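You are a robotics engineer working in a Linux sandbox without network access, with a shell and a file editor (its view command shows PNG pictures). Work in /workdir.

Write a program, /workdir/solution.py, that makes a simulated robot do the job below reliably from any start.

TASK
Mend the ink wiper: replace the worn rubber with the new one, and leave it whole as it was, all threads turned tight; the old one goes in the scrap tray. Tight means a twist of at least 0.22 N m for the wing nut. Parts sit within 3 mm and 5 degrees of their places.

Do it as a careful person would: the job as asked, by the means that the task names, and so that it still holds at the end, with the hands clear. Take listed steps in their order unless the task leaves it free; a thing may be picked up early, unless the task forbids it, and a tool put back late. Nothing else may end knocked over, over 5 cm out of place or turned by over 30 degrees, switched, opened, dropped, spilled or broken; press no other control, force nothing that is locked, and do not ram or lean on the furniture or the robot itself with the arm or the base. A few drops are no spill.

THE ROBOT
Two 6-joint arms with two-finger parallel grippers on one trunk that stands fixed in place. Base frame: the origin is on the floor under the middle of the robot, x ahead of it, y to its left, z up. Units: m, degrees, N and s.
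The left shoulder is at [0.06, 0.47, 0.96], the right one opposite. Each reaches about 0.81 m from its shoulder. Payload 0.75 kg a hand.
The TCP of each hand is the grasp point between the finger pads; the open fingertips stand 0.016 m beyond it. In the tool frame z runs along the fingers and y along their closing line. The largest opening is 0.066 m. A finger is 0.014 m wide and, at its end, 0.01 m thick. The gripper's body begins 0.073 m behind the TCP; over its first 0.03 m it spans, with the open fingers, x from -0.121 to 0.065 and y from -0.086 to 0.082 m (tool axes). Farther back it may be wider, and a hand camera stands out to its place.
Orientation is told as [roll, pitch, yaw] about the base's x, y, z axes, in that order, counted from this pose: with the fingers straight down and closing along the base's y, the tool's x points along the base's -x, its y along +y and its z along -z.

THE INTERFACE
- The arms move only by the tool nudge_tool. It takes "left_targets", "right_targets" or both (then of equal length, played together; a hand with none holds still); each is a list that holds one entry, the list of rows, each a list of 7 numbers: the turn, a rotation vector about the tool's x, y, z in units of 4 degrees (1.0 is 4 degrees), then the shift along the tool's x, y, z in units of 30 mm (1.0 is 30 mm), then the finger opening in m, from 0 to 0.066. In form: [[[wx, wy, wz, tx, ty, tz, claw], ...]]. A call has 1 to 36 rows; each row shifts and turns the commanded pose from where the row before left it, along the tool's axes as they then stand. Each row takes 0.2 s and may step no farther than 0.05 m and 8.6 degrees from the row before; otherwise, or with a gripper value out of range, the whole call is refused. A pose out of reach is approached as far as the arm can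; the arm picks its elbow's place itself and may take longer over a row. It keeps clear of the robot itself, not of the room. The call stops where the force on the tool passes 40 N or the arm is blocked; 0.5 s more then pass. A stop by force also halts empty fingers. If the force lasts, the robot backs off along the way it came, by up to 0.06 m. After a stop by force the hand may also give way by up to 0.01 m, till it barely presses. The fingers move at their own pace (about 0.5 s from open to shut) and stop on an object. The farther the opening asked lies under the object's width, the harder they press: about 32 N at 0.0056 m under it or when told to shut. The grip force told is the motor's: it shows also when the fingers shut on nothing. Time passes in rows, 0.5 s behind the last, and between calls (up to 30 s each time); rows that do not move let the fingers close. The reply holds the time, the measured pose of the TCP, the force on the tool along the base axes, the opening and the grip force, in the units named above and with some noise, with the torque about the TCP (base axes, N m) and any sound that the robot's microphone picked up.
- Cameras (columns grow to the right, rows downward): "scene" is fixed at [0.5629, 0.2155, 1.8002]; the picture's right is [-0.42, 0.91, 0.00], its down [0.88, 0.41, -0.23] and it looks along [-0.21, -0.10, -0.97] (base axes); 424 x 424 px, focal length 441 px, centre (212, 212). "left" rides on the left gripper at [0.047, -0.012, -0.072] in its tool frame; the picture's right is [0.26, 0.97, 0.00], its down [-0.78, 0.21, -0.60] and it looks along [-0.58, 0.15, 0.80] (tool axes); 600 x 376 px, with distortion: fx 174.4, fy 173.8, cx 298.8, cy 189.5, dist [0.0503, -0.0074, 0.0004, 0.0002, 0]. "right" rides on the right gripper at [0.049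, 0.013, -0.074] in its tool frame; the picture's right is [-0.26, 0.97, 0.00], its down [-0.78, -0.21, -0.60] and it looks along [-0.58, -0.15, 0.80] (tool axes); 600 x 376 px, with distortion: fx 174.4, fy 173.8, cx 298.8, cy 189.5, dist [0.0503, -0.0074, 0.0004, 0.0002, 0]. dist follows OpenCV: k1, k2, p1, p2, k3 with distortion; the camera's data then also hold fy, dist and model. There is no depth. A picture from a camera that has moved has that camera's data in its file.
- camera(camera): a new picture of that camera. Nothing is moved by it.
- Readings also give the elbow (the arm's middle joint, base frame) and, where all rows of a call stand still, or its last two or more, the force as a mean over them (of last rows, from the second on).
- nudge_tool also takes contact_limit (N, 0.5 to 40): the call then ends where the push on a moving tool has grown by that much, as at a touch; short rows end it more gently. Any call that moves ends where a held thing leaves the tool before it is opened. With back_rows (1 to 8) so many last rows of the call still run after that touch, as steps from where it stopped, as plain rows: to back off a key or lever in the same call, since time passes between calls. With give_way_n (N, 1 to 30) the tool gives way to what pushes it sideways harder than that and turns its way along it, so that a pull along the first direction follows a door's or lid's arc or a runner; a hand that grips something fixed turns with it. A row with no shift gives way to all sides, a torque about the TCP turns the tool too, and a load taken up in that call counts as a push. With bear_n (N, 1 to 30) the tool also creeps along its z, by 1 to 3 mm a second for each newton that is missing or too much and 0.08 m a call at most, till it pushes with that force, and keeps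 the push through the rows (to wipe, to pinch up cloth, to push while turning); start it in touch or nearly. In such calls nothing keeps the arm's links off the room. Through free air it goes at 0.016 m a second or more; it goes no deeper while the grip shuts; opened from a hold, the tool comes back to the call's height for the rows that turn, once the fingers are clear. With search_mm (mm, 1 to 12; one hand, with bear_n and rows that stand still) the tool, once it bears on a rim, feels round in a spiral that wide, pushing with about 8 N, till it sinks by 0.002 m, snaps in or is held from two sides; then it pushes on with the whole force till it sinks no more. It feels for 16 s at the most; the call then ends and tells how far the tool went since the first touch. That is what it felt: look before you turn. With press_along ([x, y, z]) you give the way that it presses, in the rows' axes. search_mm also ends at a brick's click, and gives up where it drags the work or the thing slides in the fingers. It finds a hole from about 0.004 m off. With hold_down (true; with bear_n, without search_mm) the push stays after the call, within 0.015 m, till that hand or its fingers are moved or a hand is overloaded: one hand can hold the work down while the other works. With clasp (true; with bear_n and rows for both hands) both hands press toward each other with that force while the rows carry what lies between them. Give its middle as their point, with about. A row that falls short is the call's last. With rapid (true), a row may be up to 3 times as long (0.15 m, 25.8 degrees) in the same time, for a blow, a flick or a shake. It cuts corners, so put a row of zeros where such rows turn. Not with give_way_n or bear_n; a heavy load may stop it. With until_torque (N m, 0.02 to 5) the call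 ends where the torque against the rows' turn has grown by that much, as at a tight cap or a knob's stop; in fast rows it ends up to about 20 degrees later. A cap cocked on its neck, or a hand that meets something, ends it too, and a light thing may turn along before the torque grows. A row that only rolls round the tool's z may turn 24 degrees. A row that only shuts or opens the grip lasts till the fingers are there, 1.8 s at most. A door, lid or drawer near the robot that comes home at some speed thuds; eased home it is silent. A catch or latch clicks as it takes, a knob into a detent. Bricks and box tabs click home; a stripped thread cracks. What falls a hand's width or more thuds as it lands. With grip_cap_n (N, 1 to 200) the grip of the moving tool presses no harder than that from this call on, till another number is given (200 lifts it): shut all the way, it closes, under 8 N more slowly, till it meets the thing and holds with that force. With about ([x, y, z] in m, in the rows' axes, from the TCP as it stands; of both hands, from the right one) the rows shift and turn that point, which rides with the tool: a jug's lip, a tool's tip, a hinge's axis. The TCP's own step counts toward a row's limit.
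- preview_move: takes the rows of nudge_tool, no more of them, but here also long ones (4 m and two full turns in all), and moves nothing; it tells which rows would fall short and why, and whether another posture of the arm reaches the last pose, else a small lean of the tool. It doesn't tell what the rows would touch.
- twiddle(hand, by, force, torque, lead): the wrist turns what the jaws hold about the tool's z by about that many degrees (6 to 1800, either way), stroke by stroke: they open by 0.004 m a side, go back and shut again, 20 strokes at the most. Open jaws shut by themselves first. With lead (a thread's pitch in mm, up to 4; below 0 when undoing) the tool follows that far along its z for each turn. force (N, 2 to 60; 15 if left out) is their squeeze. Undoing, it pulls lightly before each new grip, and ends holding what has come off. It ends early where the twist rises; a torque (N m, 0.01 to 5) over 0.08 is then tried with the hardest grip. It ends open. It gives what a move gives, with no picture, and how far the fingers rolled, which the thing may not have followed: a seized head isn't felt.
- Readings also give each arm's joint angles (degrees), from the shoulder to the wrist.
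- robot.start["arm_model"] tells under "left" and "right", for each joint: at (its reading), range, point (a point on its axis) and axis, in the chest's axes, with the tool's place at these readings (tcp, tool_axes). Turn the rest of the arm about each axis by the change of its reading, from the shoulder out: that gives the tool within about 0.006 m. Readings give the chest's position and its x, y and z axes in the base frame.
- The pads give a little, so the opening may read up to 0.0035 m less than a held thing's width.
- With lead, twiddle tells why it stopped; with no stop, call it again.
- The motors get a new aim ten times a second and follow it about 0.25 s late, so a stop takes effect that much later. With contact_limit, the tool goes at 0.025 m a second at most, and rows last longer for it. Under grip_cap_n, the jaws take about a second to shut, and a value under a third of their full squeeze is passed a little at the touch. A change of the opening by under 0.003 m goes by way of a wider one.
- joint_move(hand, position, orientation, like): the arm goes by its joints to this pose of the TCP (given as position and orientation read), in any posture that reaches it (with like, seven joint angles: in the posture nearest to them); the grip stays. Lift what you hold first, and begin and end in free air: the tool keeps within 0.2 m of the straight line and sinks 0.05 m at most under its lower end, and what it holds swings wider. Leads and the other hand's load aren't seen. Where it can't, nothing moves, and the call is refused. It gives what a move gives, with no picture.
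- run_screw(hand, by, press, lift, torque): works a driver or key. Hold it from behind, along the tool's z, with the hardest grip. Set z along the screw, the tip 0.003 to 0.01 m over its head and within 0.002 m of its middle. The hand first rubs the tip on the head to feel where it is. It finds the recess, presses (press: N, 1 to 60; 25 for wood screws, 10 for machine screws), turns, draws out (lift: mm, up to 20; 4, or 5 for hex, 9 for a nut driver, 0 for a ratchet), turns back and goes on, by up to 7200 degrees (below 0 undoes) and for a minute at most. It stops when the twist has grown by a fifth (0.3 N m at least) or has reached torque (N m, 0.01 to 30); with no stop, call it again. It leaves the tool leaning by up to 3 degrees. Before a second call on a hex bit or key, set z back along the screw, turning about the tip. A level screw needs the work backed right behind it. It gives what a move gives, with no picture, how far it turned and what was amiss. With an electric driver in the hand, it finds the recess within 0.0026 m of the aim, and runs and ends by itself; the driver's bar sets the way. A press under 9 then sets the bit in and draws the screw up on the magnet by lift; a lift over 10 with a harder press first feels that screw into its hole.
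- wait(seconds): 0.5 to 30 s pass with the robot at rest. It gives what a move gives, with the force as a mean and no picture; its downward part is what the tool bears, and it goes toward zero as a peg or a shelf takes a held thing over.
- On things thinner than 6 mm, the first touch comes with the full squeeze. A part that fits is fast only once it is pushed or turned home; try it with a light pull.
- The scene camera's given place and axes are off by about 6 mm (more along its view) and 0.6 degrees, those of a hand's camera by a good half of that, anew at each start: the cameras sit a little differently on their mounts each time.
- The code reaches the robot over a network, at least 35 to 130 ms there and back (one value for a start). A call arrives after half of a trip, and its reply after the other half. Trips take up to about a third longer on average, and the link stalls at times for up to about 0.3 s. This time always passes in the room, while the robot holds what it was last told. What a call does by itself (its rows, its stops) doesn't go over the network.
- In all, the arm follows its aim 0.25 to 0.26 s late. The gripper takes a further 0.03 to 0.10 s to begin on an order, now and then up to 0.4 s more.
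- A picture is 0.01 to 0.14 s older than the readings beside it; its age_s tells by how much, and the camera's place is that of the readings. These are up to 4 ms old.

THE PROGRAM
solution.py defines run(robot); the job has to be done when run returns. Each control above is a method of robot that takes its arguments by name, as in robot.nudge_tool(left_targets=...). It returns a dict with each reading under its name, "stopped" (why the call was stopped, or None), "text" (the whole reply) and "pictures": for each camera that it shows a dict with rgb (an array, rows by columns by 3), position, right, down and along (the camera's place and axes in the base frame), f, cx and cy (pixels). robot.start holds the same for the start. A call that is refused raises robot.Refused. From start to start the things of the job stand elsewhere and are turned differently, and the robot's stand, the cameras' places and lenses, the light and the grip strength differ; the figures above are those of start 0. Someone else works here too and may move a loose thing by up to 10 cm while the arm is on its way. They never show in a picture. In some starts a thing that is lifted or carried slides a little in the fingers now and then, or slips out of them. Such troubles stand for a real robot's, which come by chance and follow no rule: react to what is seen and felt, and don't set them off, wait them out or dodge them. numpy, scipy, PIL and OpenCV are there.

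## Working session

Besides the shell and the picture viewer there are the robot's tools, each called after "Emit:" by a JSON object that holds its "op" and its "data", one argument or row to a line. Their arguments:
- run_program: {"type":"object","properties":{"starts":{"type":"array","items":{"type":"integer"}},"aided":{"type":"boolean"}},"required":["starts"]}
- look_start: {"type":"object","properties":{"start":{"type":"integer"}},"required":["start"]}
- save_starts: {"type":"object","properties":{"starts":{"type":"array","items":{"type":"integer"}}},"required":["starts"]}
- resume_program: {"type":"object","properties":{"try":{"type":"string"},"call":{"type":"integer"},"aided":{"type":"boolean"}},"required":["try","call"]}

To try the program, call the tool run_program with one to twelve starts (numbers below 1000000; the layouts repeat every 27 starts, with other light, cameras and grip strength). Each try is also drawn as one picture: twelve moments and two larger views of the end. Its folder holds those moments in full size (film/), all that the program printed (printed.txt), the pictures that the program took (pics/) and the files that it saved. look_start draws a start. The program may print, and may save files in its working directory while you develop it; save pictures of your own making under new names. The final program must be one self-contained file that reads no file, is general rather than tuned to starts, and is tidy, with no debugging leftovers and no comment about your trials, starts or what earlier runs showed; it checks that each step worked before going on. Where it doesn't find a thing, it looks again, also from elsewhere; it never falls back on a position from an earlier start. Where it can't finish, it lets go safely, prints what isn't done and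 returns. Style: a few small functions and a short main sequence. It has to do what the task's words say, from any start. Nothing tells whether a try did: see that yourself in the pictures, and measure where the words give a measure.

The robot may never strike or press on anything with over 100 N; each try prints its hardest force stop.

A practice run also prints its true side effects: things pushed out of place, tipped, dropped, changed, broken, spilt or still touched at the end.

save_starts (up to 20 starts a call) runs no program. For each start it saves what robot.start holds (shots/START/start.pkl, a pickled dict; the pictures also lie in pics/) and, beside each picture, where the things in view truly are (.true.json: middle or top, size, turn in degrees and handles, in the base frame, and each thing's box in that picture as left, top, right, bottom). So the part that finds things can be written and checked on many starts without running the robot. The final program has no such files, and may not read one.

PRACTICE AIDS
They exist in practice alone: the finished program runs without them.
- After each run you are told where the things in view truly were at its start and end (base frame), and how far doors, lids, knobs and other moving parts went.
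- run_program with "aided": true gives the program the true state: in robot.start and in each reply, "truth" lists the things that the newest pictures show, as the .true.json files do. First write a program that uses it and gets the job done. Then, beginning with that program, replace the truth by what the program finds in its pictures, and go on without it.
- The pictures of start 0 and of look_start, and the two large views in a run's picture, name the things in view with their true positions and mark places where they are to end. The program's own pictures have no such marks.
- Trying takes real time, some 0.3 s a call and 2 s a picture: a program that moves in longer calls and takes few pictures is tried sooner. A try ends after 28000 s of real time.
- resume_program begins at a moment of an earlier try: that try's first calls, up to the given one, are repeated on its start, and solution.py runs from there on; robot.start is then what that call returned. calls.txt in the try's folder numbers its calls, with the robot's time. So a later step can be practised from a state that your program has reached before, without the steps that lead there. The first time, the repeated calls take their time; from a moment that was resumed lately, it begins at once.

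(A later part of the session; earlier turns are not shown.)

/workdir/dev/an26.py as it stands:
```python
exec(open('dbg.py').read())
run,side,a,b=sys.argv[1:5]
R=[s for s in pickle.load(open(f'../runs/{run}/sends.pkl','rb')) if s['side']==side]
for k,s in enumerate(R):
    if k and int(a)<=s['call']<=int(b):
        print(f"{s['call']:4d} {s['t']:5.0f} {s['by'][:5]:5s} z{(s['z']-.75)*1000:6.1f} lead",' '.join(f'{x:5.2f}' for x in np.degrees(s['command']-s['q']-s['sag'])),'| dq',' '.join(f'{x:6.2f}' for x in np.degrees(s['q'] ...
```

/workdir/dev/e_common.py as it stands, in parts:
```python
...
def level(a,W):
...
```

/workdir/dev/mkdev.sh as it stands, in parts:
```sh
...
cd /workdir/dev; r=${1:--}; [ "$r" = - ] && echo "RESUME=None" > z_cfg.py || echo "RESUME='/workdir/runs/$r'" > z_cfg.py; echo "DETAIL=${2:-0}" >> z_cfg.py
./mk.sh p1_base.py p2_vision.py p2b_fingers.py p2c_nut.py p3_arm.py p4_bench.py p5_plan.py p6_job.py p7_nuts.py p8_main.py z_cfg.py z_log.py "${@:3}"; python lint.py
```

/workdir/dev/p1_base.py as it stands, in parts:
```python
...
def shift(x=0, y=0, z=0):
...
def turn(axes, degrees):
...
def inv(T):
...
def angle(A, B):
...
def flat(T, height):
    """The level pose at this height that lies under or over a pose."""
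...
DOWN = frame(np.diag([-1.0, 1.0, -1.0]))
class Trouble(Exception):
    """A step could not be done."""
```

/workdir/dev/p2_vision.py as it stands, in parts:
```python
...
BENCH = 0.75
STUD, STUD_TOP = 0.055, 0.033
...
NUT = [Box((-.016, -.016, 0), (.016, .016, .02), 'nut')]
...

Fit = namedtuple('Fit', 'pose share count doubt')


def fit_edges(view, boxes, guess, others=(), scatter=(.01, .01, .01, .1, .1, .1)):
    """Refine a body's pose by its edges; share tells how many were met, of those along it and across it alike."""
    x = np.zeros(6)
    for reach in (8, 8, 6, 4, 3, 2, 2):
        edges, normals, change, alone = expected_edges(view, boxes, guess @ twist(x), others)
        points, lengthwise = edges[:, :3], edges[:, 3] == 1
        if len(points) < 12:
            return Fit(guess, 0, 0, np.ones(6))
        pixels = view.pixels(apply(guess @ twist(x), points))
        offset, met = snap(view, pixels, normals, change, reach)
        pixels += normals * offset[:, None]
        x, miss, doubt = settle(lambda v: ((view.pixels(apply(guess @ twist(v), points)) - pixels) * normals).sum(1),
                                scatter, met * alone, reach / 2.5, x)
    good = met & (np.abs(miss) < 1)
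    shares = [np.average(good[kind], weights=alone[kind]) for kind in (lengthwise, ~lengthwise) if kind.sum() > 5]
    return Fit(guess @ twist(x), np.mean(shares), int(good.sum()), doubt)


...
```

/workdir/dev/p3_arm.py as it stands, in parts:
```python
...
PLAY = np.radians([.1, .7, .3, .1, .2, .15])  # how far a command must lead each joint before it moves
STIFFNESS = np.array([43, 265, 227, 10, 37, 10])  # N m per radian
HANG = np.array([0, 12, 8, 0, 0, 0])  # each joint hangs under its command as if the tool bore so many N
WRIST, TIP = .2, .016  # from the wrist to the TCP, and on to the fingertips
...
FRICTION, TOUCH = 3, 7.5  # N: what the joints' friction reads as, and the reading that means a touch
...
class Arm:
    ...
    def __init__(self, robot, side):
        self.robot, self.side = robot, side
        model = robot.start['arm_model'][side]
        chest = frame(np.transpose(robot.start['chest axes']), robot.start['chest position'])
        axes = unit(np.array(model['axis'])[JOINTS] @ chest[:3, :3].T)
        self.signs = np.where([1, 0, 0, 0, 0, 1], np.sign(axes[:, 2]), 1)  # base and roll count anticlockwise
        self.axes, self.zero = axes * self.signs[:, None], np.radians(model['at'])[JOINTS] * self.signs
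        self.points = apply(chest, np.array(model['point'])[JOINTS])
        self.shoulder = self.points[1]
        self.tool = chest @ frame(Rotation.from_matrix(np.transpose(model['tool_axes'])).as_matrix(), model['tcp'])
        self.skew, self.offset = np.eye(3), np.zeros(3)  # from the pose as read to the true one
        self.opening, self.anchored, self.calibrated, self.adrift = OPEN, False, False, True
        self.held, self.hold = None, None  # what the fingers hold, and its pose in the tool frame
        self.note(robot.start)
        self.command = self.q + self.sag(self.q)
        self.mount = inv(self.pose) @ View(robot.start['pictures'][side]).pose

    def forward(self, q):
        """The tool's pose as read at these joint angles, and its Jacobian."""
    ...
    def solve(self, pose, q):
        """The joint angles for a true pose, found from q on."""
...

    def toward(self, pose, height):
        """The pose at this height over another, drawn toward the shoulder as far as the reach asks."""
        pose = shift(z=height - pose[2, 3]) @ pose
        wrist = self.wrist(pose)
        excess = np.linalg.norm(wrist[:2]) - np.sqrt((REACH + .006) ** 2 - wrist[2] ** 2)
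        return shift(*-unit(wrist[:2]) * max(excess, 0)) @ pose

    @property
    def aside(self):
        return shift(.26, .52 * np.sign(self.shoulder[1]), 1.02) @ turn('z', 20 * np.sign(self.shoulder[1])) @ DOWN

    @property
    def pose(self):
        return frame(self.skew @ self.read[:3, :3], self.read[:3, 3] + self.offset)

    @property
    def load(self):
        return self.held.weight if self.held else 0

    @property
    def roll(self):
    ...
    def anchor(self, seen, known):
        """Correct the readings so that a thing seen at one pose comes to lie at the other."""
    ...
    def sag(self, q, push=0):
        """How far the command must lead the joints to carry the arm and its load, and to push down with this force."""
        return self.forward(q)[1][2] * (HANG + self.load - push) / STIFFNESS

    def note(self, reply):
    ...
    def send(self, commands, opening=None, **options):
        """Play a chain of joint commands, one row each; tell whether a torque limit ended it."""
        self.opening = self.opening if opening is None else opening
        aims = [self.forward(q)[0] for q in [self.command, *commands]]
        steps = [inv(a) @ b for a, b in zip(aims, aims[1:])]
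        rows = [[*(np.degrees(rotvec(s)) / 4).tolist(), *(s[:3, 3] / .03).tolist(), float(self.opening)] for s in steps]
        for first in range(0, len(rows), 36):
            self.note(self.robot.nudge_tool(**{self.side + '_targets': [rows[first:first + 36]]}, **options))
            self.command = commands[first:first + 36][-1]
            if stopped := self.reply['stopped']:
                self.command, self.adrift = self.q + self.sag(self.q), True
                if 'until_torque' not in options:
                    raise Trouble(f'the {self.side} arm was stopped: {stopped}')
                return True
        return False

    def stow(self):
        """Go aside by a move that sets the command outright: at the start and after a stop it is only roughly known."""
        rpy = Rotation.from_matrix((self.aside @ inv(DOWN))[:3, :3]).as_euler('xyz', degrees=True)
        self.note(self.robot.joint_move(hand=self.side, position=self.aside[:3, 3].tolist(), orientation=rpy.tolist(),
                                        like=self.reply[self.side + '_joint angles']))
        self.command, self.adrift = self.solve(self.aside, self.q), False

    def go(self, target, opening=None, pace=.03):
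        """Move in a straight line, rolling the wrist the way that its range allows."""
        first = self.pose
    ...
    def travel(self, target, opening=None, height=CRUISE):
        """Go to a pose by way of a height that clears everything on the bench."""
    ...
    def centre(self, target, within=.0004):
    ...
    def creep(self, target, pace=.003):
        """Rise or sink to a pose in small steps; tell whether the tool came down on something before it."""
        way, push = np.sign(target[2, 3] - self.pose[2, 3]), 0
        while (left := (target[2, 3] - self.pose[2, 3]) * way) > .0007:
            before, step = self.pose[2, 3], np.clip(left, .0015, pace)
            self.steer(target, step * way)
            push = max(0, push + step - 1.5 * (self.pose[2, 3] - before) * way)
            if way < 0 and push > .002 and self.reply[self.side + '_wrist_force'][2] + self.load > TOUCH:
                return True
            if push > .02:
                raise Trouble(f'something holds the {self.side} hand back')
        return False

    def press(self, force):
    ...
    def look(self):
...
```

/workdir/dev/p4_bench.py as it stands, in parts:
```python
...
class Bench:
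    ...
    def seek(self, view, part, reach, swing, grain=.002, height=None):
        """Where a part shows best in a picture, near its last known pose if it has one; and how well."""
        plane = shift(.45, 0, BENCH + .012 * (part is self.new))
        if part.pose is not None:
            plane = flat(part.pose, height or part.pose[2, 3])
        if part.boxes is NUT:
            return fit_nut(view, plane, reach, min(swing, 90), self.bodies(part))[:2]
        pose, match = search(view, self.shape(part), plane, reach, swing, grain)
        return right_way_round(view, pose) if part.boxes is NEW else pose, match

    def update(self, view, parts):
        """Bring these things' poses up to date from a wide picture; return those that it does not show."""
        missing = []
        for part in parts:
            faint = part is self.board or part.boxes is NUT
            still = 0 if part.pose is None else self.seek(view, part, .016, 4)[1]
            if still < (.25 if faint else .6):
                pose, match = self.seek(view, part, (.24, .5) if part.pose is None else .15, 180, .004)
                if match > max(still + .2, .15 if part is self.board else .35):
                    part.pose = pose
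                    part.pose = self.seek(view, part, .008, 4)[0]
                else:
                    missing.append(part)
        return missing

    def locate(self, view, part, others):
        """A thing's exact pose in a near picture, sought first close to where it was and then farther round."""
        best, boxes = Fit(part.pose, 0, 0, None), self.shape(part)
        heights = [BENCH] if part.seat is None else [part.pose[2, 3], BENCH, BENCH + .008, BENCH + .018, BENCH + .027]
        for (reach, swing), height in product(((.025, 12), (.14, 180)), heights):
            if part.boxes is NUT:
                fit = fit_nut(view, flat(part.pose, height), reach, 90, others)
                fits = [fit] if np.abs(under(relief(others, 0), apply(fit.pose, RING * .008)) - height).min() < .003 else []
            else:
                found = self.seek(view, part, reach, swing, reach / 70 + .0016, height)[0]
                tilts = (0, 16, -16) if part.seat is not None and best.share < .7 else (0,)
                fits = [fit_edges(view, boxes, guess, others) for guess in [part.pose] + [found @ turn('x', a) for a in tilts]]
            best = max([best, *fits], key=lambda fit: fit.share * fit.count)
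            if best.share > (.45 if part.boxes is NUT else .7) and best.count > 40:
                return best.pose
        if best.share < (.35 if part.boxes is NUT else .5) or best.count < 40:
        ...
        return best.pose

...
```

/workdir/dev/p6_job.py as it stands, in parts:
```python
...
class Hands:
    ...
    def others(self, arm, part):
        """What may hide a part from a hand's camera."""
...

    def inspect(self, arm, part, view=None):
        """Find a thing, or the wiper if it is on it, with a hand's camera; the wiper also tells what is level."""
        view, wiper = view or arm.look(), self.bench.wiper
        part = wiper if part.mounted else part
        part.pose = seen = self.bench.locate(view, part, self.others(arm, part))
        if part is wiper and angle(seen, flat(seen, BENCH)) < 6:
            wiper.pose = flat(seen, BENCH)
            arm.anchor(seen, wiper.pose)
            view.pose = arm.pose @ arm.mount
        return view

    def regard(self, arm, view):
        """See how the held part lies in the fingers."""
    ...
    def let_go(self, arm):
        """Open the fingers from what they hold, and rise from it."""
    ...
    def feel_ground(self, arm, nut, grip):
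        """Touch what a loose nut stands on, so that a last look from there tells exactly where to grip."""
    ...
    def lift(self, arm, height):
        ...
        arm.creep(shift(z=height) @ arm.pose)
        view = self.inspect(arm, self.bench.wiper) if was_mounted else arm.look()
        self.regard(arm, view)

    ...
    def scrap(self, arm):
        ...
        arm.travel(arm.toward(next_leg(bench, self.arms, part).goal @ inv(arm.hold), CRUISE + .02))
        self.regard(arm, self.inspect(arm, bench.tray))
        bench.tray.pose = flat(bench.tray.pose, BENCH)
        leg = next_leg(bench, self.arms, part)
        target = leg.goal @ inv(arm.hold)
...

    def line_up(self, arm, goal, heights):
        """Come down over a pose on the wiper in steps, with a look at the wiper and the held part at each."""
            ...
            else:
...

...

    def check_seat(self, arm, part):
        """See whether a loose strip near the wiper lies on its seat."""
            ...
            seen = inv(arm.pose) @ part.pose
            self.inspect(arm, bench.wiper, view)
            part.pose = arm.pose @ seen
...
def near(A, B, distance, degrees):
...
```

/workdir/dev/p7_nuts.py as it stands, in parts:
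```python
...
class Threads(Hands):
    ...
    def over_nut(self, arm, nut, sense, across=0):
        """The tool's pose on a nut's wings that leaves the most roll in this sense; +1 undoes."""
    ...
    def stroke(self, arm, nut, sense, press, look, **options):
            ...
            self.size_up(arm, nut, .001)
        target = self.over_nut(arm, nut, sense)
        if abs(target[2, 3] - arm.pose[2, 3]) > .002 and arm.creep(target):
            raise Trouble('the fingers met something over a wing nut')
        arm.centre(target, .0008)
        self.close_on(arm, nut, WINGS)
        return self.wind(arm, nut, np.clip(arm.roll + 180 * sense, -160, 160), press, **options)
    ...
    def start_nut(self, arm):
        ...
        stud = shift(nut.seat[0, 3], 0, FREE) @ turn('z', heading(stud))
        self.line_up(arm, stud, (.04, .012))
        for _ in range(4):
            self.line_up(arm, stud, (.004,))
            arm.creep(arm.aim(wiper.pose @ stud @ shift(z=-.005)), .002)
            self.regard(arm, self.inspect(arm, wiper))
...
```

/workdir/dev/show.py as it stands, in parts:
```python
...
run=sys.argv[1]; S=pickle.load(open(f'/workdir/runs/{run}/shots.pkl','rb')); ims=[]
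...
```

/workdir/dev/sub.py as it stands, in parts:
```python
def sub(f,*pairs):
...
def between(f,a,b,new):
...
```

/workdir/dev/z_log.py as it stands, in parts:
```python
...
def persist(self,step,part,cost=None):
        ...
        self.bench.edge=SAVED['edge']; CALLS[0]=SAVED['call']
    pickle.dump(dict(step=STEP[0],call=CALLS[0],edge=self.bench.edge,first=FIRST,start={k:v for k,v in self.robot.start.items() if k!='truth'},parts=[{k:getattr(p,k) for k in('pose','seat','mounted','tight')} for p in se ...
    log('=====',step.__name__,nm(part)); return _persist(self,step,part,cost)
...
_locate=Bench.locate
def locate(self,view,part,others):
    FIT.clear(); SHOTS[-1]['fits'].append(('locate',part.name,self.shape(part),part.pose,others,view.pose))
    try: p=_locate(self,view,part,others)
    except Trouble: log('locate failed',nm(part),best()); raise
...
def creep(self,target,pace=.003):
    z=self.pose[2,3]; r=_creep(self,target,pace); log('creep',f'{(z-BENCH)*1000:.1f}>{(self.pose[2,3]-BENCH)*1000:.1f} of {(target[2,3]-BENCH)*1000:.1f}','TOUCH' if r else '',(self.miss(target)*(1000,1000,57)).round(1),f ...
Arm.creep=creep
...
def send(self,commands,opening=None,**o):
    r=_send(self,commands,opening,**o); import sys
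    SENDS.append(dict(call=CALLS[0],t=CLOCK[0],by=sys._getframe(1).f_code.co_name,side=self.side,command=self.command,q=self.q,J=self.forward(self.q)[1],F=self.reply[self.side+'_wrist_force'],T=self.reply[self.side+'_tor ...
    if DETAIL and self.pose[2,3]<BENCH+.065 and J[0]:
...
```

```bash
cd /workdir/dev; cp -r p*.py z_*.py old/ 2>/dev/null; python - <<'E'
from sub import *
sub('p3_arm.py',
("HANG = np.array([0, 12, 8, 0, 0, 0])","HANG = np.array([0, 10.5, 5.5, 0, 0, 0])"),
("""        self.opening, self.anchored""","""        self.bias = np.zeros(6)  # how much more each joint has lately been found to hang
        self.opening, self.anchored"""),
("return self.forward(q)[1][2] * (HANG + self.load - push) / STIFFNESS","return self.forward(q)[1][2] * (HANG + self.load - push) / STIFFNESS + self.bias"),
("""    @property
    def roll(self):""","""    @property
    def push(self):
        return self.reply[self.side + '_wrist_force'][2] + self.load

    @property
    def roll(self):"""),
("""        for first in range(0, len(rows), 36):
            self.note(""","""        before = self.q
        for first in range(0, len(rows), 36):
            self.note("""),
("""                self.command, self.adrift = self.q + self.sag(self.q), True
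""","""                self.command, self.adrift = self.q, True
"""),
("""                return True
        return False

    def stow(self):""","""                return True
        if self.push < (FRICTION + TOUCH) / 2 and (not self.held.mounted if self.held else self.opening):
            self.learn(before, commands)
        return False

    def learn(self, q, commands):
        \"\"\"Compare where a free move from q should have left the joints with where it has.\"\"\"
        for aim in commands - self.sag(self.q):
            q = np.clip(q, aim - PLAY, aim + PLAY)
        self.bias[1:3] += .3 * np.clip(q - self.q, -.017, .017)[1:3]

    def stow(self):"""),
("""        rpy = Rotation.from_matrix((self.aside @ inv(DOWN))[:3, :3]).as_euler('xyz', degrees=True)
        self.note(self.robot.joint_move(hand=self.side, position=self.aside[:3, 3].tolist(), orientation=rpy.tolist(),
                                        like=self.reply[self.side + '_joint angles']))
        self.command, self.adrift = self.solve(self.aside, self.q), False
""","""        command = self.solve(self.aside, self.q)
        read = self.forward(command)[0]
        rpy = Rotation.from_matrix((read @ inv(DOWN))[:3, :3]).as_euler('xyz', degrees=True)
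        self.note(self.robot.joint_move(hand=self.side, position=read[:3, 3].tolist(), orientation=rpy.tolist(),
                                        like=self.reply[self.side + '_joint angles']))
        self.command, self.adrift = command, False
"""),
("""        way, push = np.sign(target[2, 3] - self.pose[2, 3]), 0
""","""        way, lost = np.sign(target[2, 3] - self.pose[2, 3]), 0
"""),
("""            push = max(0, push + step - 1.5 * (self.pose[2, 3] - before) * way)
            if way < 0 and push > .002 and self.reply[self.side + '_wrist_force'][2] + self.load > TOUCH:
                return True
            if push > .02:
                raise Trouble(f'something holds the {self.side} hand back')
        return False
""","""            lost = max(0, lost + step - 1.5 * (self.pose[2, 3] - before) * way)
            if way < 0 and lost > .002 and self.push > TOUCH:
                return True
            if lost > .02:
                raise Trouble(f'something holds the {self.side} hand back')
        return False

    def alight(self, target, within=.0004):
        \"\"\"Get to a pose closely from just over it; tell whether the tool was held up well short of it.\"\"\"
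        for _ in range(3):
            if abs(target[2, 3] - self.pose[2, 3]) > .0015 and self.creep(target):
                return self.pose[2, 3] > target[2, 3] + .004
            self.centre(target, within)
        return False
"""))
sub('p4_bench.py',
("""                else:
                    missing.append(part)""","""                elif still < .3:
                    missing.append(part)"""),
("def locate(self, view, part, others):","def locate(self, view, part, others, leeway=UNSURE):"),
("[fit_edges(view, boxes, guess, others) for guess in [part.pose] + [found @ turn('x', a) for a in tilts]]",
 "[fit_edges(view, boxes, guess, others, leeway)\n                        for guess in [part.pose] + [found @ turn('x', a) for a in tilts]]"))
sub('p2_vision.py',
("""Fit = namedtuple('Fit', 'pose share count doubt')
""","""Fit = namedtuple('Fit', 'pose share count doubt')
# How far a body may be off its guess, along and about its axes; its height and tilt are known more or less well.
UNSURE, FAIR, SURE = ((.01, .01, z, tilt, tilt, .1) for z, tilt in ((.01, .1), (.003, .015), (.0006, .003)))
"""),
("def fit_edges(view, boxes, guess, others=(), scatter=(.01, .01, .01, .1, .1, .1)):","def fit_edges(view, boxes, guess, others, scatter):"))
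sub('p6_job.py',
("""    def inspect(self, arm, part, view=None):
        \"\"\"Find a thing, or the wiper if it is on it, with a hand's camera; the wiper also tells what is level.\"\"\"
        view, wiper = view or arm.look(), self.bench.wiper
        part = wiper if part.mounted else part
        part.pose = seen = self.bench.locate(view, part, self.others(arm, part))
        if part is wiper and angle(seen, flat(seen, BENCH)) < 6:
            wiper.pose = flat(seen, BENCH)
            arm.anchor(seen, wiper.pose)
""","""    def inspect(self, arm, part, leeway=UNSURE, view=None):
        \"\"\"Find a thing, or the wiper if it is on it, with a hand's camera; wiper and tray also tell what is level.\"\"\"
        view, part = view or arm.look(), self.bench.wiper if part.mounted else part
        part.pose = seen = self.bench.locate(view, part, self.others(arm, part), leeway)
        if part.seat is None and angle(seen, flat(seen, BENCH)) < 8:
            part.pose = flat(seen, BENCH)
            arm.anchor(seen, part.pose)
"""),
("""        if part.boxes is NUT:
            target = self.feel_ground(arm, part, grip)
        elif arm.creep(target) and arm.pose[2, 3] > target[2, 3] + .004:
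            raise Trouble(f'the fingers met something over the {part.name}')
        arm.centre(target)
""","""        if arm.alight(self.feel_ground(arm, part, grip) if part.boxes is NUT else target):
            raise Trouble(f'the fingers met something over the {part.name}')
"""),
("view = self.inspect(arm, self.bench.wiper) if was_mounted else arm.look()","view = self.inspect(arm, self.bench.wiper, SURE) if was_mounted else arm.look()"),
("""        self.regard(arm, self.inspect(arm, bench.tray))
        bench.tray.pose = flat(bench.tray.pose, BENCH)
""","""        self.regard(arm, self.inspect(arm, bench.tray, FAIR))
"""),
("self.inspect(arm, bench.wiper, view)","self.inspect(arm, bench.wiper, view=view)"))
between('p6_job.py',"    def line_up(","    def check_seat(",'''    def hover(self, arm, goal, leeway=SURE):
        """Bring the held part to a pose over the wiper, look at both from there, and centre it."""
        wiper = self.bench.wiper
        target = wiper.pose @ goal @ inv(arm.hold)
        if leeway is not SURE:
            arm.travel(arm.toward(target, target[2, 3]))
        elif near(arm.pose, target, .015, 3):
            arm.creep(arm.aim(wiper.pose @ goal), .004)
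        else:
            arm.go(shift(z=.006) @ target, pace=.012)
        self.regard(arm, self.inspect(arm, wiper, leeway))
        if leeway is SURE:
            arm.centre(arm.aim(wiper.pose @ goal))

    def seat(self, arm):
        """Slip the held strip over the studs and down to its seat; as it hides the wiper, look first from beside it."""
        part, wiper = arm.held, self.bench.wiper
        self.hover(arm, shift(0, -.045, STUD_TOP + .02), FAIR)
        self.hover(arm, shift(z=STUD_TOP + .008))
        for x, y in np.array([(0, 0), (0, 0), (1, 0), (-1, 0), (0, 1), (0, -1), (2, 0), (-2, 0)]) / 1000:
            self.hover(arm, shift(x, y, STUD_TOP + .003))
            arm.creep(arm.aim(wiper.pose @ shift(x, y, -.003) @ part.seat), .002)
            if (arm.pose @ arm.hold)[2, 3] < BENCH + part.seat[2, 3] + .004:
                self.let_go(arm)
                return self.check_seat(arm, part)
        raise Trouble(f'the {part.name} does not go over the studs')

''')
sub('p7_nuts.py',
("""        target = self.over_nut(arm, nut, sense)
        if abs(target[2, 3] - arm.pose[2, 3]) > .002 and arm.creep(target):
            raise Trouble('the fingers met something over a wing nut')
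        arm.centre(target, .0008)
""","""        if arm.alight(self.over_nut(arm, nut, sense), .0008):
            raise Trouble('the fingers met something over a wing nut')
"""),
("""        self.line_up(arm, stud, (.04, .012))
        for _ in range(4):
            self.line_up(arm, stud, (.004,))
""","""        self.hover(arm, shift(z=.035) @ stud, FAIR)
        self.hover(arm, shift(z=.012) @ stud)
        for _ in range(4):
            self.hover(arm, shift(z=.004) @ stud)
"""))
sub('z_log.py',("'skew','offset',","'skew','offset','bias',"),("def locate(self,view,part,others):","def locate(self,view,part,others,*a):"),("_locate(self,view,part,others)","_locate(self,view,part,others,*a)"),
("sag=self.sag(self.q),","sag=self.sag(self.q),bias=self.bias.copy(),"),
("""f'tilt{angle(flat(self.pose,0)@turn("x",180),flat(self.pose,0)@inv(flat(self.pose,0))@self.pose)-angle(flat(target,0)@turn("x",180),target):.1f}')""","""f'tilt{np.degrees(np.arccos(min(1,self.pose[:3,2]@target[:3,2]))):.1f} b{np.degrees(self.bias[1:3]).round(2).tolist()}')"""))
E
grep -n "fit_edges" p*.py; ./mkdev.sh - 0 && echo ok
```

```text
p2_vision.py:179:def fit_edges(view, boxes, guess, others, scatter):
p4_bench.py:142:                fits = [fit_edges(view, boxes, guess, others, leeway)
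p6_job.py:85:            fits = (fit_edges(view, self.bench.shape(part), guess @ shift(x), others, (.006, .002, .003, .04, .1, .02))
undefined set()
unused [] []
ok
```

Emit:
{"op": "run_program", "data": {
  "starts": [0,8,21,5,12,2],
  "aided": true
}}

```text
start 0: the program ran to its end; ended at 611 s after 491 calls; force stops 0; side effects: sq worn is still touched; picture: runs/023_start0/film.png
truly, at the start (base frame, m): wiper handle middle [0.492, 0.048, 0.767], turned -92.0 degrees; new rubber middle [0.415, 0.43, 0.771], turned -156.0 degrees; clamp bar middle [0.469, 0.049, 0.772], turned -92.0 degrees; wing nut middle [0.471, 0.104, 0.785], turned -92.0 degrees; wing nut middle [0.467, -0.006, 0.785], turned -92.0 degrees; worn rubber middle [0.458, 0.05, 0.764], turned -92.0 degrees; tray top [0.466, -0.15, 0.754], turned -83.0 degrees; scrap tray middle [0.466, -0.15, 0.765], turned -83.0 degrees; spares board middle [0.417, 0.368, 0.759], turned -93.0 degrees
truly, at the end (base frame, m): wiper handle middle [0.388, 0.014, 0.767], turned -69.0 degrees; new rubber middle [0.415, 0.43, 0.771], turned -156.0 degrees; clamp bar middle [0.514, 0.231, 0.754], turned 74.0 degrees; wing nut middle [0.379, 0.215, 0.759], turned 1.0 degrees; wing nut middle [0.352, -0.251, 0.759], turned 134.0 degrees; worn rubber middle [0.357, 0.004, 0.829], turned -68.0 degrees; tray top [0.466, -0.15, 0.754], turned -83.0 degrees; scrap tray middle [0.466, -0.15, 0.765], turned -83.0 degrees; spares board middle [0.417, 0.368, 0.759], turned -93.0 degrees; rubber band middle [0.508, -0.331, 0.751], turned -90.0 degrees; cloth scrap middle [0.576, 0.508, 0.751]
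Beginning again: the wiper is not where it was
Beginning again: there is no way to move the worn rubber
Beginning again: there is no way to move the worn rubber
Beginning again: there is no way to move the worn rubber
Beginning again: there is no way to move the worn rubber
Beginning again: there is no way to move the worn rubber
Stopped: the work on the worn rubber keeps failing. Not done: throw_out worn rubber, fit new rubber, fit clamp bar, fasten wing nut, fasten wing nut
While withdrawing: there is no way to move the worn rubber

start 8: the program ran to its end; ended at 832 s after 572 calls; force stops 0; side effects: none; picture: runs/023_start8/film.png
truly, at the start (base frame, m): wiper handle middle [0.434, -0.041, 0.767], turned -48.0 degrees; new rubber middle [0.369, 0.295, 0.772], turned 89.0 degrees; clamp bar middle [0.417, -0.057, 0.772], turned -48.0 degrees; wing nut middle [0.38, -0.016, 0.785], turned -48.0 degrees; wing nut middle [0.454, -0.098, 0.785], turned -48.0 degrees; worn rubber middle [0.408, -0.065, 0.764], turned -48.0 degrees; tray top [0.338, -0.272, 0.754], turned -93.0 degrees; scrap tray middle [0.338, -0.272, 0.765], turned -93.0 degrees; spares board middle [0.342, 0.217, 0.759], turned -85.0 degrees; rubber band middle [0.409, -0.431, 0.751], turned -90.0 degrees; cord offcut middle [0.461, -0.432, 0.752]; jar lid middle [0.514, -0.476, 0.813], turned -90.0 degrees; pigment jar middle [0.514, -0.476, 0.784], turned -90.0 degrees; rubber band middle [0.439, -0.5, 0.755], turned -90.0 degrees; rubber band middle [0.438, -0.499, 0.751], turned -90.0 degrees; rubber band middle [0.432, -0.501, 0.752], turned -90.0 degrees
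truly, at the end (base frame, m): wiper handle middle [0.284, 0.06, 0.772], turned 31.0 degrees; new rubber middle [0.366, 0.307, 0.772], turned 88.0 degrees; clamp bar middle [0.297, 0.04, 0.774], turned 31.0 degrees; wing nut middle [0.504, -0.223, 0.759], turned 45.0 degrees; wing nut middle [0.327, 0.083, 0.783], turned -155.0 degrees; worn rubber middle [0.302, 0.031, 0.764], turned 31.0 degrees; tray top [0.338, -0.272, 0.754], turned -93.0 degrees; cardboard sheet middle [0.325, -0.59, 0.752], turned -90.0 degrees; bottle cap middle [0.504, -0.603, 0.89], turned -162.0 degrees; masking tape wad middle [0.382, -0.565, 0.758], turned -115.0 degrees; rubber band middle [0.409, -0.431, 0.751], turned -90.0 degrees; rubber band middle [0.43, -0.505, 0.754], turned -90.0 degrees; rubber band middle [0.439, -0.5, 0.755], turned -90.0 degrees; rubber band middle [0.438, -0.499, 0.751], turned -90.0 degrees; cardboard disc middle [0.433, -0.56, 0.751], turned -90.0 degrees; jar lid middle [0.514, -0.476, 0.813], turned -90.0 degrees
Beginning again: a wing nut is not on its stud
Beginning again: there is no way to move the wing nut
Beginning again: the wing nut does not get to its place
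Beginning again: the wing nut is not where it was
Beginning again: the wing nut is not where it was
Beginning again: the wing nut is not where it was
Stopped: the work on the wing nut keeps failing. Not done: put_by wing nut, put_by clamp bar, throw_out worn rubber, fit new rubber, fit clamp bar, fasten wing nut, fasten wing nut

start 21: the program ran to its end; ended at 1739 s after 1393 calls; force stops 0; side effects: none; picture: runs/023_start21/film.png
truly, at the start (base frame, m): wiper handle middle [0.508, -0.063, 0.767], turned -104.0 degrees; new rubber middle [0.425, 0.225, 0.768], turned -117.0 degrees; clamp bar middle [0.485, -0.057, 0.772], turned -104.0 degrees; wing nut middle [0.498, -0.004, 0.785], turned -104.0 degrees; wing nut middle [0.472, -0.111, 0.785], turned -104.0 degrees; worn rubber middle [0.474, -0.055, 0.764], turned -104.0 degrees; tray top [0.462, -0.297, 0.754], turned -73.0 degrees; spares board middle [0.435, 0.205, 0.759], turned -83.0 degrees; scrap tray middle [0.462, -0.297, 0.765], turned -73.0 degrees; foam offcut middle [0.685, 0.194, 0.752]; rubber band middle [0.508, -0.481, 0.751], turned -90.0 degrees; cloth scrap middle [0.576, 0.358, 0.751]; flowered cloth middle [0.693, 0.261, 0.753]
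truly, at the end (base frame, m): wiper handle middle [0.511, -0.064, 0.767], turned -108.0 degrees; new rubber middle [0.478, -0.053, 0.764], turned -108.0 degrees; clamp bar middle [0.488, -0.056, 0.772], turned -107.0 degrees; wing nut middle [0.505, -0.004, 0.785], turned 84.0 degrees; wing nut middle [0.472, -0.109, 0.785], turned -82.0 degrees; worn rubber middle [0.46, -0.297, 0.758], turned -162.0 degrees; tray top [0.462, -0.297, 0.754], turned -73.0 degrees; cardboard sheet middle [0.425, -0.64, 0.752], turned -90.0 degrees; masking tape wad middle [0.482, -0.615, 0.758], turned -115.0 degrees; rubber band middle [0.508, -0.481, 0.751], turned -90.0 degrees; bottle cap middle [0.604, -0.653, 0.89], turned -162.0 degrees; rubber band middle [0.53, -0.555, 0.754], turned -90.0 degrees; rubber band middle [0.532, -0.551, 0.752], turned -90.0 degrees; rubber band middle [0.539, -0.55, 0.755], turned -90.0 degrees; rubber band middle [0.538, -0.549, 0.751], turned -90.0 degrees; cardboard disc middle [0.533, -0.61, 0.751], turned -90.0 degrees
Beginning again: the wiper is not where it was
Beginning again: the wiper is not where it was
The wiper is mended.

start 5: the program ran to its end; ended at 620 s after 439 calls; force stops 0; side effects: none; picture: runs/023_start5/film.png
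truly, at the start (base frame, m): wiper handle middle [0.568, 0.133, 0.767], turned -88.0 degrees; new rubber middle [0.444, 0.167, 0.754], turned 103.0 degrees; clamp bar middle [0.545, 0.132, 0.772], turned -88.0 degrees; wing nut middle [0.543, 0.187, 0.785], turned -88.0 degrees; wing nut middle [0.547, 0.078, 0.785], turned -88.0 degrees; worn rubber middle [0.533, 0.132, 0.764], turned -88.0 degrees; tray top [0.515, -0.12, 0.754], turned -95.0 degrees; spares board middle [0.487, 0.402, 0.759], turned -93.0 degrees; cloth scrap middle [0.626, 0.558, 0.751]; flowered cloth middle [0.743, 0.462, 0.753]; foam offcut middle [0.735, 0.394, 0.752]; scrap tray middle [0.515, -0.12, 0.765], turned -95.0 degrees
truly, at the end (base frame, m): wiper handle middle [0.588, 0.236, 0.767], turned -97.0 degrees; new rubber middle [0.444, 0.167, 0.754], turned 103.0 degrees; clamp bar middle [0.565, 0.239, 0.772], turned -97.0 degrees; wing nut middle [0.588, 0.353, 0.759], turned 0.0 degrees; wing nut middle [0.538, 0.202, 0.777], turned 67.0 degrees; worn rubber middle [0.553, 0.24, 0.764], turned -97.0 degrees; tray top [0.515, -0.12, 0.754], turned -95.0 degrees; cardboard sheet middle [0.475, -0.44, 0.752], turned -90.0 degrees; spares board middle [0.484, 0.402, 0.759], turned -94.0 degrees; masking tape wad middle [0.532, -0.415, 0.758], turned -115.0 degrees; bottle cap middle [0.654, -0.453, 0.89], turned -162.0 degrees; masking tape wad middle [0.594, -0.479, 0.759], turned -138.0 degrees; cardboard disc middle [0.583, -0.41, 0.751], turned -90.0 degrees
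Beginning again: a wing nut is not on its stud
Beginning again: the wing nut is not where it was
Beginning again: the wing nut is not where it was
Beginning again: there is no way to move the wing nut
Beginning again: the wing nut is not where it was
Beginning again: the wing nut is not where it was
Stopped: the work on the wing nut keeps failing. Not done: put_by wing nut, put_by clamp bar, throw_out worn rubber, fit new rubber, fit clamp bar, fasten wing nut, fasten wing nut

start 12: the program ran to its end; ended at 827 s after 644 calls; force stops 0; side effects: sq rubber is still touched; picture: runs/023_start12/film.png
truly, at the start (base frame, m): wiper handle middle [0.435, -0.047, 0.767], turned -43.0 degrees; new rubber middle [0.288, 0.116, 0.764], turned 91.0 degrees; clamp bar middle [0.42, -0.064, 0.772], turned -43.0 degrees; wing nut middle [0.379, -0.027, 0.785], turned -43.0 degrees; wing nut middle [0.46, -0.101, 0.785], turned -43.0 degrees; worn rubber middle [0.412, -0.073, 0.764], turned -43.0 degrees; tray top [0.416, -0.328, 0.754], turned -81.0 degrees; scrap tray middle [0.416, -0.328, 0.765], turned -81.0 degrees; spares board middle [0.368, 0.217, 0.759], turned -93.0 degrees; rubber band middle [0.459, -0.481, 0.751], turned -90.0 degrees; cord offcut middle [0.511, -0.482, 0.752]
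truly, at the end (base frame, m): wiper handle middle [0.409, -0.065, 0.767], turned -25.0 degrees; new rubber middle [0.261, 0.107, 0.825], turned 87.0 degrees; clamp bar middle [0.548, -0.213, 0.754], turned 106.0 degrees; wing nut middle [0.411, -0.213, 0.759], turned 4.0 degrees; wing nut middle [0.339, -0.213, 0.759], turned 4.0 degrees; worn rubber middle [0.411, -0.329, 0.758], turned -171.0 degrees; tray top [0.416, -0.328, 0.754], turned -81.0 degrees; spares board middle [0.368, 0.217, 0.759], turned -93.0 degrees; cloth scrap middle [0.526, 0.358, 0.751]; foam offcut middle [0.635, 0.194, 0.752]; flowered cloth middle [0.643, 0.262, 0.753]
Beginning again: the right arm was stopped: stopped in row 4 (right hand): the held thing left the tool; the commanded pose is now the measured one
Beginning again: the right arm was stopped: stopped in row 18 (right hand): the held thing left the tool; the commanded pose is now the measured one
Beginning again: something holds the right hand back
Beginning again: something holds the right hand back
Beginning again: the new rubber does not sit in the fingers as it should
Beginning again: there is no way to move the new rubber
Beginning again: there is no way to move the new rubber
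Beginning again: there is no way to move the new rubber
Stopped: the work on the new rubber keeps failing. Not done: fit new rubber, fit clamp bar, fasten wing nut, fasten wing nut
While withdrawing: there is no way to move the new rubber

start 2: the program ran to its end; ended at 846 s after 719 calls; force stops 0; side effects: none; picture: runs/023_start2/film.png
truly, at the start (base frame, m): wiper handle middle [0.485, 0.014, 0.767], turned -114.0 degrees; new rubber middle [0.527, 0.165, 0.761], turned 179.0 degrees; clamp bar middle [0.463, 0.024, 0.772], turned -114.0 degrees; wing nut middle [0.486, 0.074, 0.785], turned -114.0 degrees; wing nut middle [0.441, -0.026, 0.785], turned -114.0 degrees; worn rubber middle [0.453, 0.029, 0.764], turned -114.0 degrees; tray top [0.481, -0.182, 0.754], turned -81.0 degrees; spares board middle [0.432, 0.28, 0.759], turned -89.0 degrees; scrap tray middle [0.481, -0.182, 0.765], turned -81.0 degrees
truly, at the end (base frame, m): wiper handle middle [0.405, -0.019, 0.767], turned -89.0 degrees; new rubber middle [0.427, 0.43, 0.754], turned 180.0 degrees; clamp bar middle [0.51, -0.287, 0.754], turned -180.0 degrees; wing nut middle [0.534, 0.231, 0.759], turned 1.0 degrees; wing nut middle [0.389, -0.288, 0.759], turned -1.0 degrees; worn rubber middle [0.478, -0.183, 0.758], turned -171.0 degrees; tray top [0.481, -0.182, 0.754], turned -81.0 degrees; cardboard sheet middle [0.425, -0.54, 0.752], turned -90.0 degrees; masking tape wad middle [0.482, -0.515, 0.758], turned -115.0 degrees; bottle cap middle [0.604, -0.553, 0.89], turned -162.0 degrees; cardboard disc middle [0.533, -0.51, 0.751], turned -90.0 degrees; rubber band middle [0.508, -0.381, 0.751], turned -90.0 degrees; rubber band middle [0.536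, -0.563, 0.752], turned -90.0 degrees; masking tape wad middle [0.544, -0.579, 0.759], turned -138.0 degrees; ink bottle middle [0.604, -0.553, 0.822], turned -162.0 degrees; spares board middle [0.43, 0.28, 0.759], turned -89.0 degrees
Beginning again: the fingers met something over the new rubber
Beginning again: the fingers met something over the new rubber
Beginning again: the fingers met something over the new rubber
Beginning again: the fingers met something over the new rubber
Beginning again: the fingers met something over the new rubber
Beginning again: the fingers met something over the new rubber
Stopped: the work on the new rubber keeps failing. Not done: fit new rubber, fit clamp bar, fasten wing nut, fasten wing nut
```

```bash
cd /workdir/runs; tail -1 023_start*/log.txt | grep END; grep -n "TROUBLE" 023_start0/log.txt | head -3; sed -n '/===== throw_out/,$p' 023_start0/log.txt | cut -c1-200 | head -32; echo; grep -B12 -A3 "TROUBLE" 023_start21/log.txt | cut -c1-200
```

```text
167: 585 c470  TROUBLE the wiper is not where it was
 543 c435 ===== throw_out worn rubber
 543 c435 survey wiper worn rubber
 550 c438 examine worn rubber
 556 c440  locate wiper [ 0.2  2.   0.8 -1.2 -0.3 -0.3] s0.92 n352 k2 d[0.24, 0.27, 0.48]
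 556 c440 leg right g0.0 [ 481.6 -167.7  758.  -172. ] True
 556 c440 take right worn rubber g0.0
 561 c442  locate wiper [ 0.2  0.2 -0.6  0.8  0.2  0.4] s0.88 n306 k2 d[0.11, 0.13, 0.23]
 563 c444  locate wiper [ 0.4 -0.7  0.1  0.6  0.2  0.1] s0.92 n282 k2 d[0.16, 0.09, 0.16]
 573 c455  creep 50.4>26.9 of 27.5  [ 0.1  0.5 -0. ] tilt1.1 b[0.09, 0.04]
 576 c458  creep 25.7>26.8 of 27.5  [-0.1 -0.3 -0. ] tilt0.8 b[-0.02, -0.03]
 578 c460  closed w49.1 [  6.5 -11.   17. ]
 585 c469  creep 27.0>55.4 of 56.0  [-0.3 -0.3 -0.4] tilt0.2 b[-0.25, -0.09]
 585 c470  locate failed wiper s0.59 n32 k4 d[0.31, 0.31, 0.32]
 585 c470  TROUBLE the wiper is not where it was
 585 c470 free_hands
 593 c478  creep 55.4>79.8 of 79.4  [0.1 0.  0. ] tilt0.0 b[-0.29, -0.21]
 594 c479 free_hands
 597 c481 free_hands
 600 c483 free_hands
 603 c485 free_hands
 606 c487 free_hands
 608 c489 free_hands
 611 c491 END real 557

 567 c447 ===== throw_out worn rubber
 567 c447 survey wiper worn rubber
 572 c450 examine worn rubber
 578 c452  locate wiper [ 2.1 -0.3 -0.7 -0.5 -0.8 -0.7] s0.92 n347 k2 d[0.25, 0.23, 0.4]
 578 c452 leg right g0.0 [ 464.6 -289.1  758.  -164. ] True
 578 c452 take right worn rubber g0.0
 583 c454  locate wiper [-0.1 -0.4  0.7 -0.3  0.2  0.2] s0.91 n312 k2 d[0.12, 0.13, 0.23]
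 585 c456  locate wiper [ 0.1 -0.3  0.2  0.4  0.1 -0.2] s0.93 n277 k2 d[0.27, 0.1, 0.19]
 594 c466  creep 46.7>27.0 of 27.5  [-0.9  0.5 -0.1] tilt0.0 b[0.05, -0.0]
 603 c476  closed w48.9 [  7.5 -11.5  17.9]
 612 c486  creep 27.9>56.4 of 56.9  [-0.7  0.2 -0.1] tilt0.3 b[-0.53, 0.22]
 612 c487  locate failed wiper s0.66 n31 k4 d[0.36, 0.31, 0.31]
 612 c487  TROUBLE the wiper is not where it was
 612 c487 free_hands
 620 c495  creep 56.4>83.7 of 80.4  [-1.3 -0.5  0.1] tilt0.5 b[-0.51, 0.13]
 621 c496 leg right g0.0 [ 533.1 -146.1  750.  -165. ] False
--
 864 c694  locate wing nut0 [-0.3 -0.3  0.   0.   0.   0.6] s0.85 n590 k1 [545.6 223.6 750.    1.8] wing[550. 211. 759.]y1.0t0 wing[ 414. -214.  759.]y0.0t0
 876 c708  creep 45.3>16.4 of 8.0 TOUCH [-1.7  1.  -0. ] tilt0.8 b[0.05, -0.36]
 879 c712  creep 16.0>20.2 of 20.0  [ 0.2  0.1 -0. ] tilt0.1 b[-0.25, -0.31]
 880 c714  creep 20.2>22.4 of 22.0  [-0.3  0.6 -0.1] tilt0.5 b[-0.29, -0.31]
 892 c728  closed w32.6 [ 2.9 -1.5 24.3]
 895 c731  creep 24.3>33.9 of 34.3  [-0.4 -0.2 -0.1] tilt0.1 b[-0.32, -0.17]
 895 c732  regard [ 1.2  0.4  0.  -0.  -0.  -0.6] s0.86 n832 k1 rel [-169.4  207.1    9.8   -0.    -0.5   70. ] true [-167.3  210.1   20.    70. ]t2 [178.3 -72.6   9.   69. ]t0
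 895 c732 leg left g0.0 [395.8  43.1 782.3 158. ] True
 895 c732 start_nut left
 905 c735  locate wiper [ 5.5  0.6 -0.1 -1.  -0.4  0.6] s0.87 n146 k4 d[0.85, 0.13, 0.36]
 905 c735  regard [ 0.1  0.   0.  -0.  -0.   0. ] s0.84 n813 k1 rel [ -57.9   -0.5   71.     1.     1.1 -102.1] true [ -52.6    1.1   80.  -102. ]t1 [178.3 -72.6   9.   69. ]t0
 908 c737  locate failed wiper s0.48 n121 k4 d[0.95, 0.08, 0.22]
 908 c737  TROUBLE the wiper is not where it was
 908 c737 free_hands
 911 c739 leg left g0.0 [539.6 225.  750.    0. ] False
 911 c739 lay left tail: option used in invalid context -- 1
```

```bash
cd /workdir/dev; cat > show2.py <<'E'
import sys,subprocess,cv2,numpy as np
ims=[]
for a in sys.argv[1:]:
    r,c=a.split(':'); n,s=r.split('_'); subprocess.run(['python','show.py',f'{int(n):03d}_start{s}',c],check=True); im=cv2.imread('a.png'); cv2.putText(im,r,(90,25),0,.8,(0,255,255),2); ims.append(cv2.resize(im,None,fx=.8,fy=.8,interpolation=cv2.INTER_AREA))
cols=min(len(ims),2 if len(ims)<5 else 3)
while len(ims)%cols: ims.append(ims[0]*0)
cv2.imwrite('a.png',np.vstack([np.hstack(ims[i:i+cols]) for i in range(0,len(ims),cols)]))
E
python show2.py 23_0:470 23_21:487 23_21:735 23_21:737; cd ../runs; for s in 0 8 21 5 12 2; do tail -n1 023_start$s/log.txt; done; sed -n '/877 c\|876 c708/,/892 c728/p' 023_start21/log.txt | head; cd ../dev; python an26.py 023_start21 left 712 728 | cut -c1-170
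```

```text
 611 c491 END real 557
 832 c572 END real 851
1739 c1393END real 1586
 620 c439 END real 610
 827 c644 END real 748
 846 c719 END real 740
 876 c708  creep 45.3>16.4 of 8.0 TOUCH [-1.7  1.  -0. ] tilt0.8 b[0.05, -0.36]
 879 c712  creep 16.0>20.2 of 20.0  [ 0.2  0.1 -0. ] tilt0.1 b[-0.25, -0.31]
 880 c714  creep 20.2>22.4 of 22.0  [-0.3  0.6 -0.1] tilt0.5 b[-0.29, -0.31]
 892 c728  closed w32.6 [ 2.9 -1.5 24.3]
 712   879 steer z  20.2 lead -0.19 -0.91  0.09 -0.02  0.29  0.39 | dq  -0.03  -0.27  -0.07   0.15   0.38   0.06 | Fz -3.3
 714   880 steer z  22.4 lead  0.09 -0.80 -0.02  0.03  0.45 -0.35 | dq  -0.00  -0.24   0.02  -0.04   0.56  -0.49 | Fz -4.1
 715   881 steer z  22.7 lead  0.12  0.00  0.03  0.00  0.51 -0.05 | dq   0.02  -0.01  -0.05  -0.00   0.05  -0.42 | Fz -2.2
 716   882 steer z  22.8 lead  0.15  0.02 -0.03  0.14  0.63 -0.06 | dq  -0.01  -0.03   0.04  -0.14  -0.04   0.47 | Fz -0.9
 717   883 steer z  22.9 lead  0.01 -0.04  0.09 -0.05  0.44 -0.21 | dq   0.03   0.05  -0.13   0.05   0.16  -0.05 | Fz -1.3
 718   884 steer z  23.0 lead -0.11  0.04 -0.07  0.15  0.68 -0.18 | dq  -0.02  -0.06   0.11  -0.15  -0.09  -0.13 | Fz -2.3
 719   885 steer z  23.2 lead -0.17 -0.01  0.05 -0.00  0.51  0.18 | dq  -0.00   0.01  -0.07   0.00   0.06   0.10 | Fz -1.6
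 720   886 steer z  23.3 lead -0.22  0.01  0.00 -0.00  0.60  0.21 | dq   0.00  -0.01  -0.00   0.00   0.01  -0.00 | Fz -1.2
 721   886 steer z  23.4 lead -0.23  0.05 -0.09  0.05  0.75  0.19 | dq  -0.03  -0.07   0.12  -0.05  -0.14   0.05 | Fz -1.0
 722   887 steer z  23.5 lead -0.24 -0.02  0.05 -0.00  0.58  0.21 | dq  -0.00   0.02  -0.07   0.00   0.04   0.00 | Fz -1.4
 723   888 steer z  23.7 lead -0.25 -0.00  0.03 -0.00  0.62  0.23 | dq   0.00   0.00  -0.04   0.00   0.04  -0.01 | Fz -0.8
 724   889 steer z  23.8 lead -0.24 -0.00  0.02 -0.00  0.67  0.24 | dq  -0.01   0.00  -0.02   0.00   0.02   0.01 | Fz -1.3
 725   890 steer z  23.9 lead -0.24  0.01  0.00 -0.00  0.69  0.25 | dq  -0.00  -0.01  -0.00   0.00   0.01  -0.00 | Fz -1.2
 726   890 steer z  24.1 lead -0.23 -0.01  0.05 -0.00  0.65  0.25 | dq  -0.00   0.01  -0.07   0.00   0.05   0.00 | Fz -0.9
 727   891 press z  24.2 lead -0.01  0.03 -0.05  0.00  0.25  0.01 | dq   0.01  -0.05   0.07  -0.00  -0.25  -0.01 | Fz -0.9
 728   892 grip  z  24.3 lead  0.01  0.00  0.05 -0.04  0.55 -0.00 | dq  -0.02   0.04  -0.09   0.04  -0.30   0.01 | Fz 0.5
```

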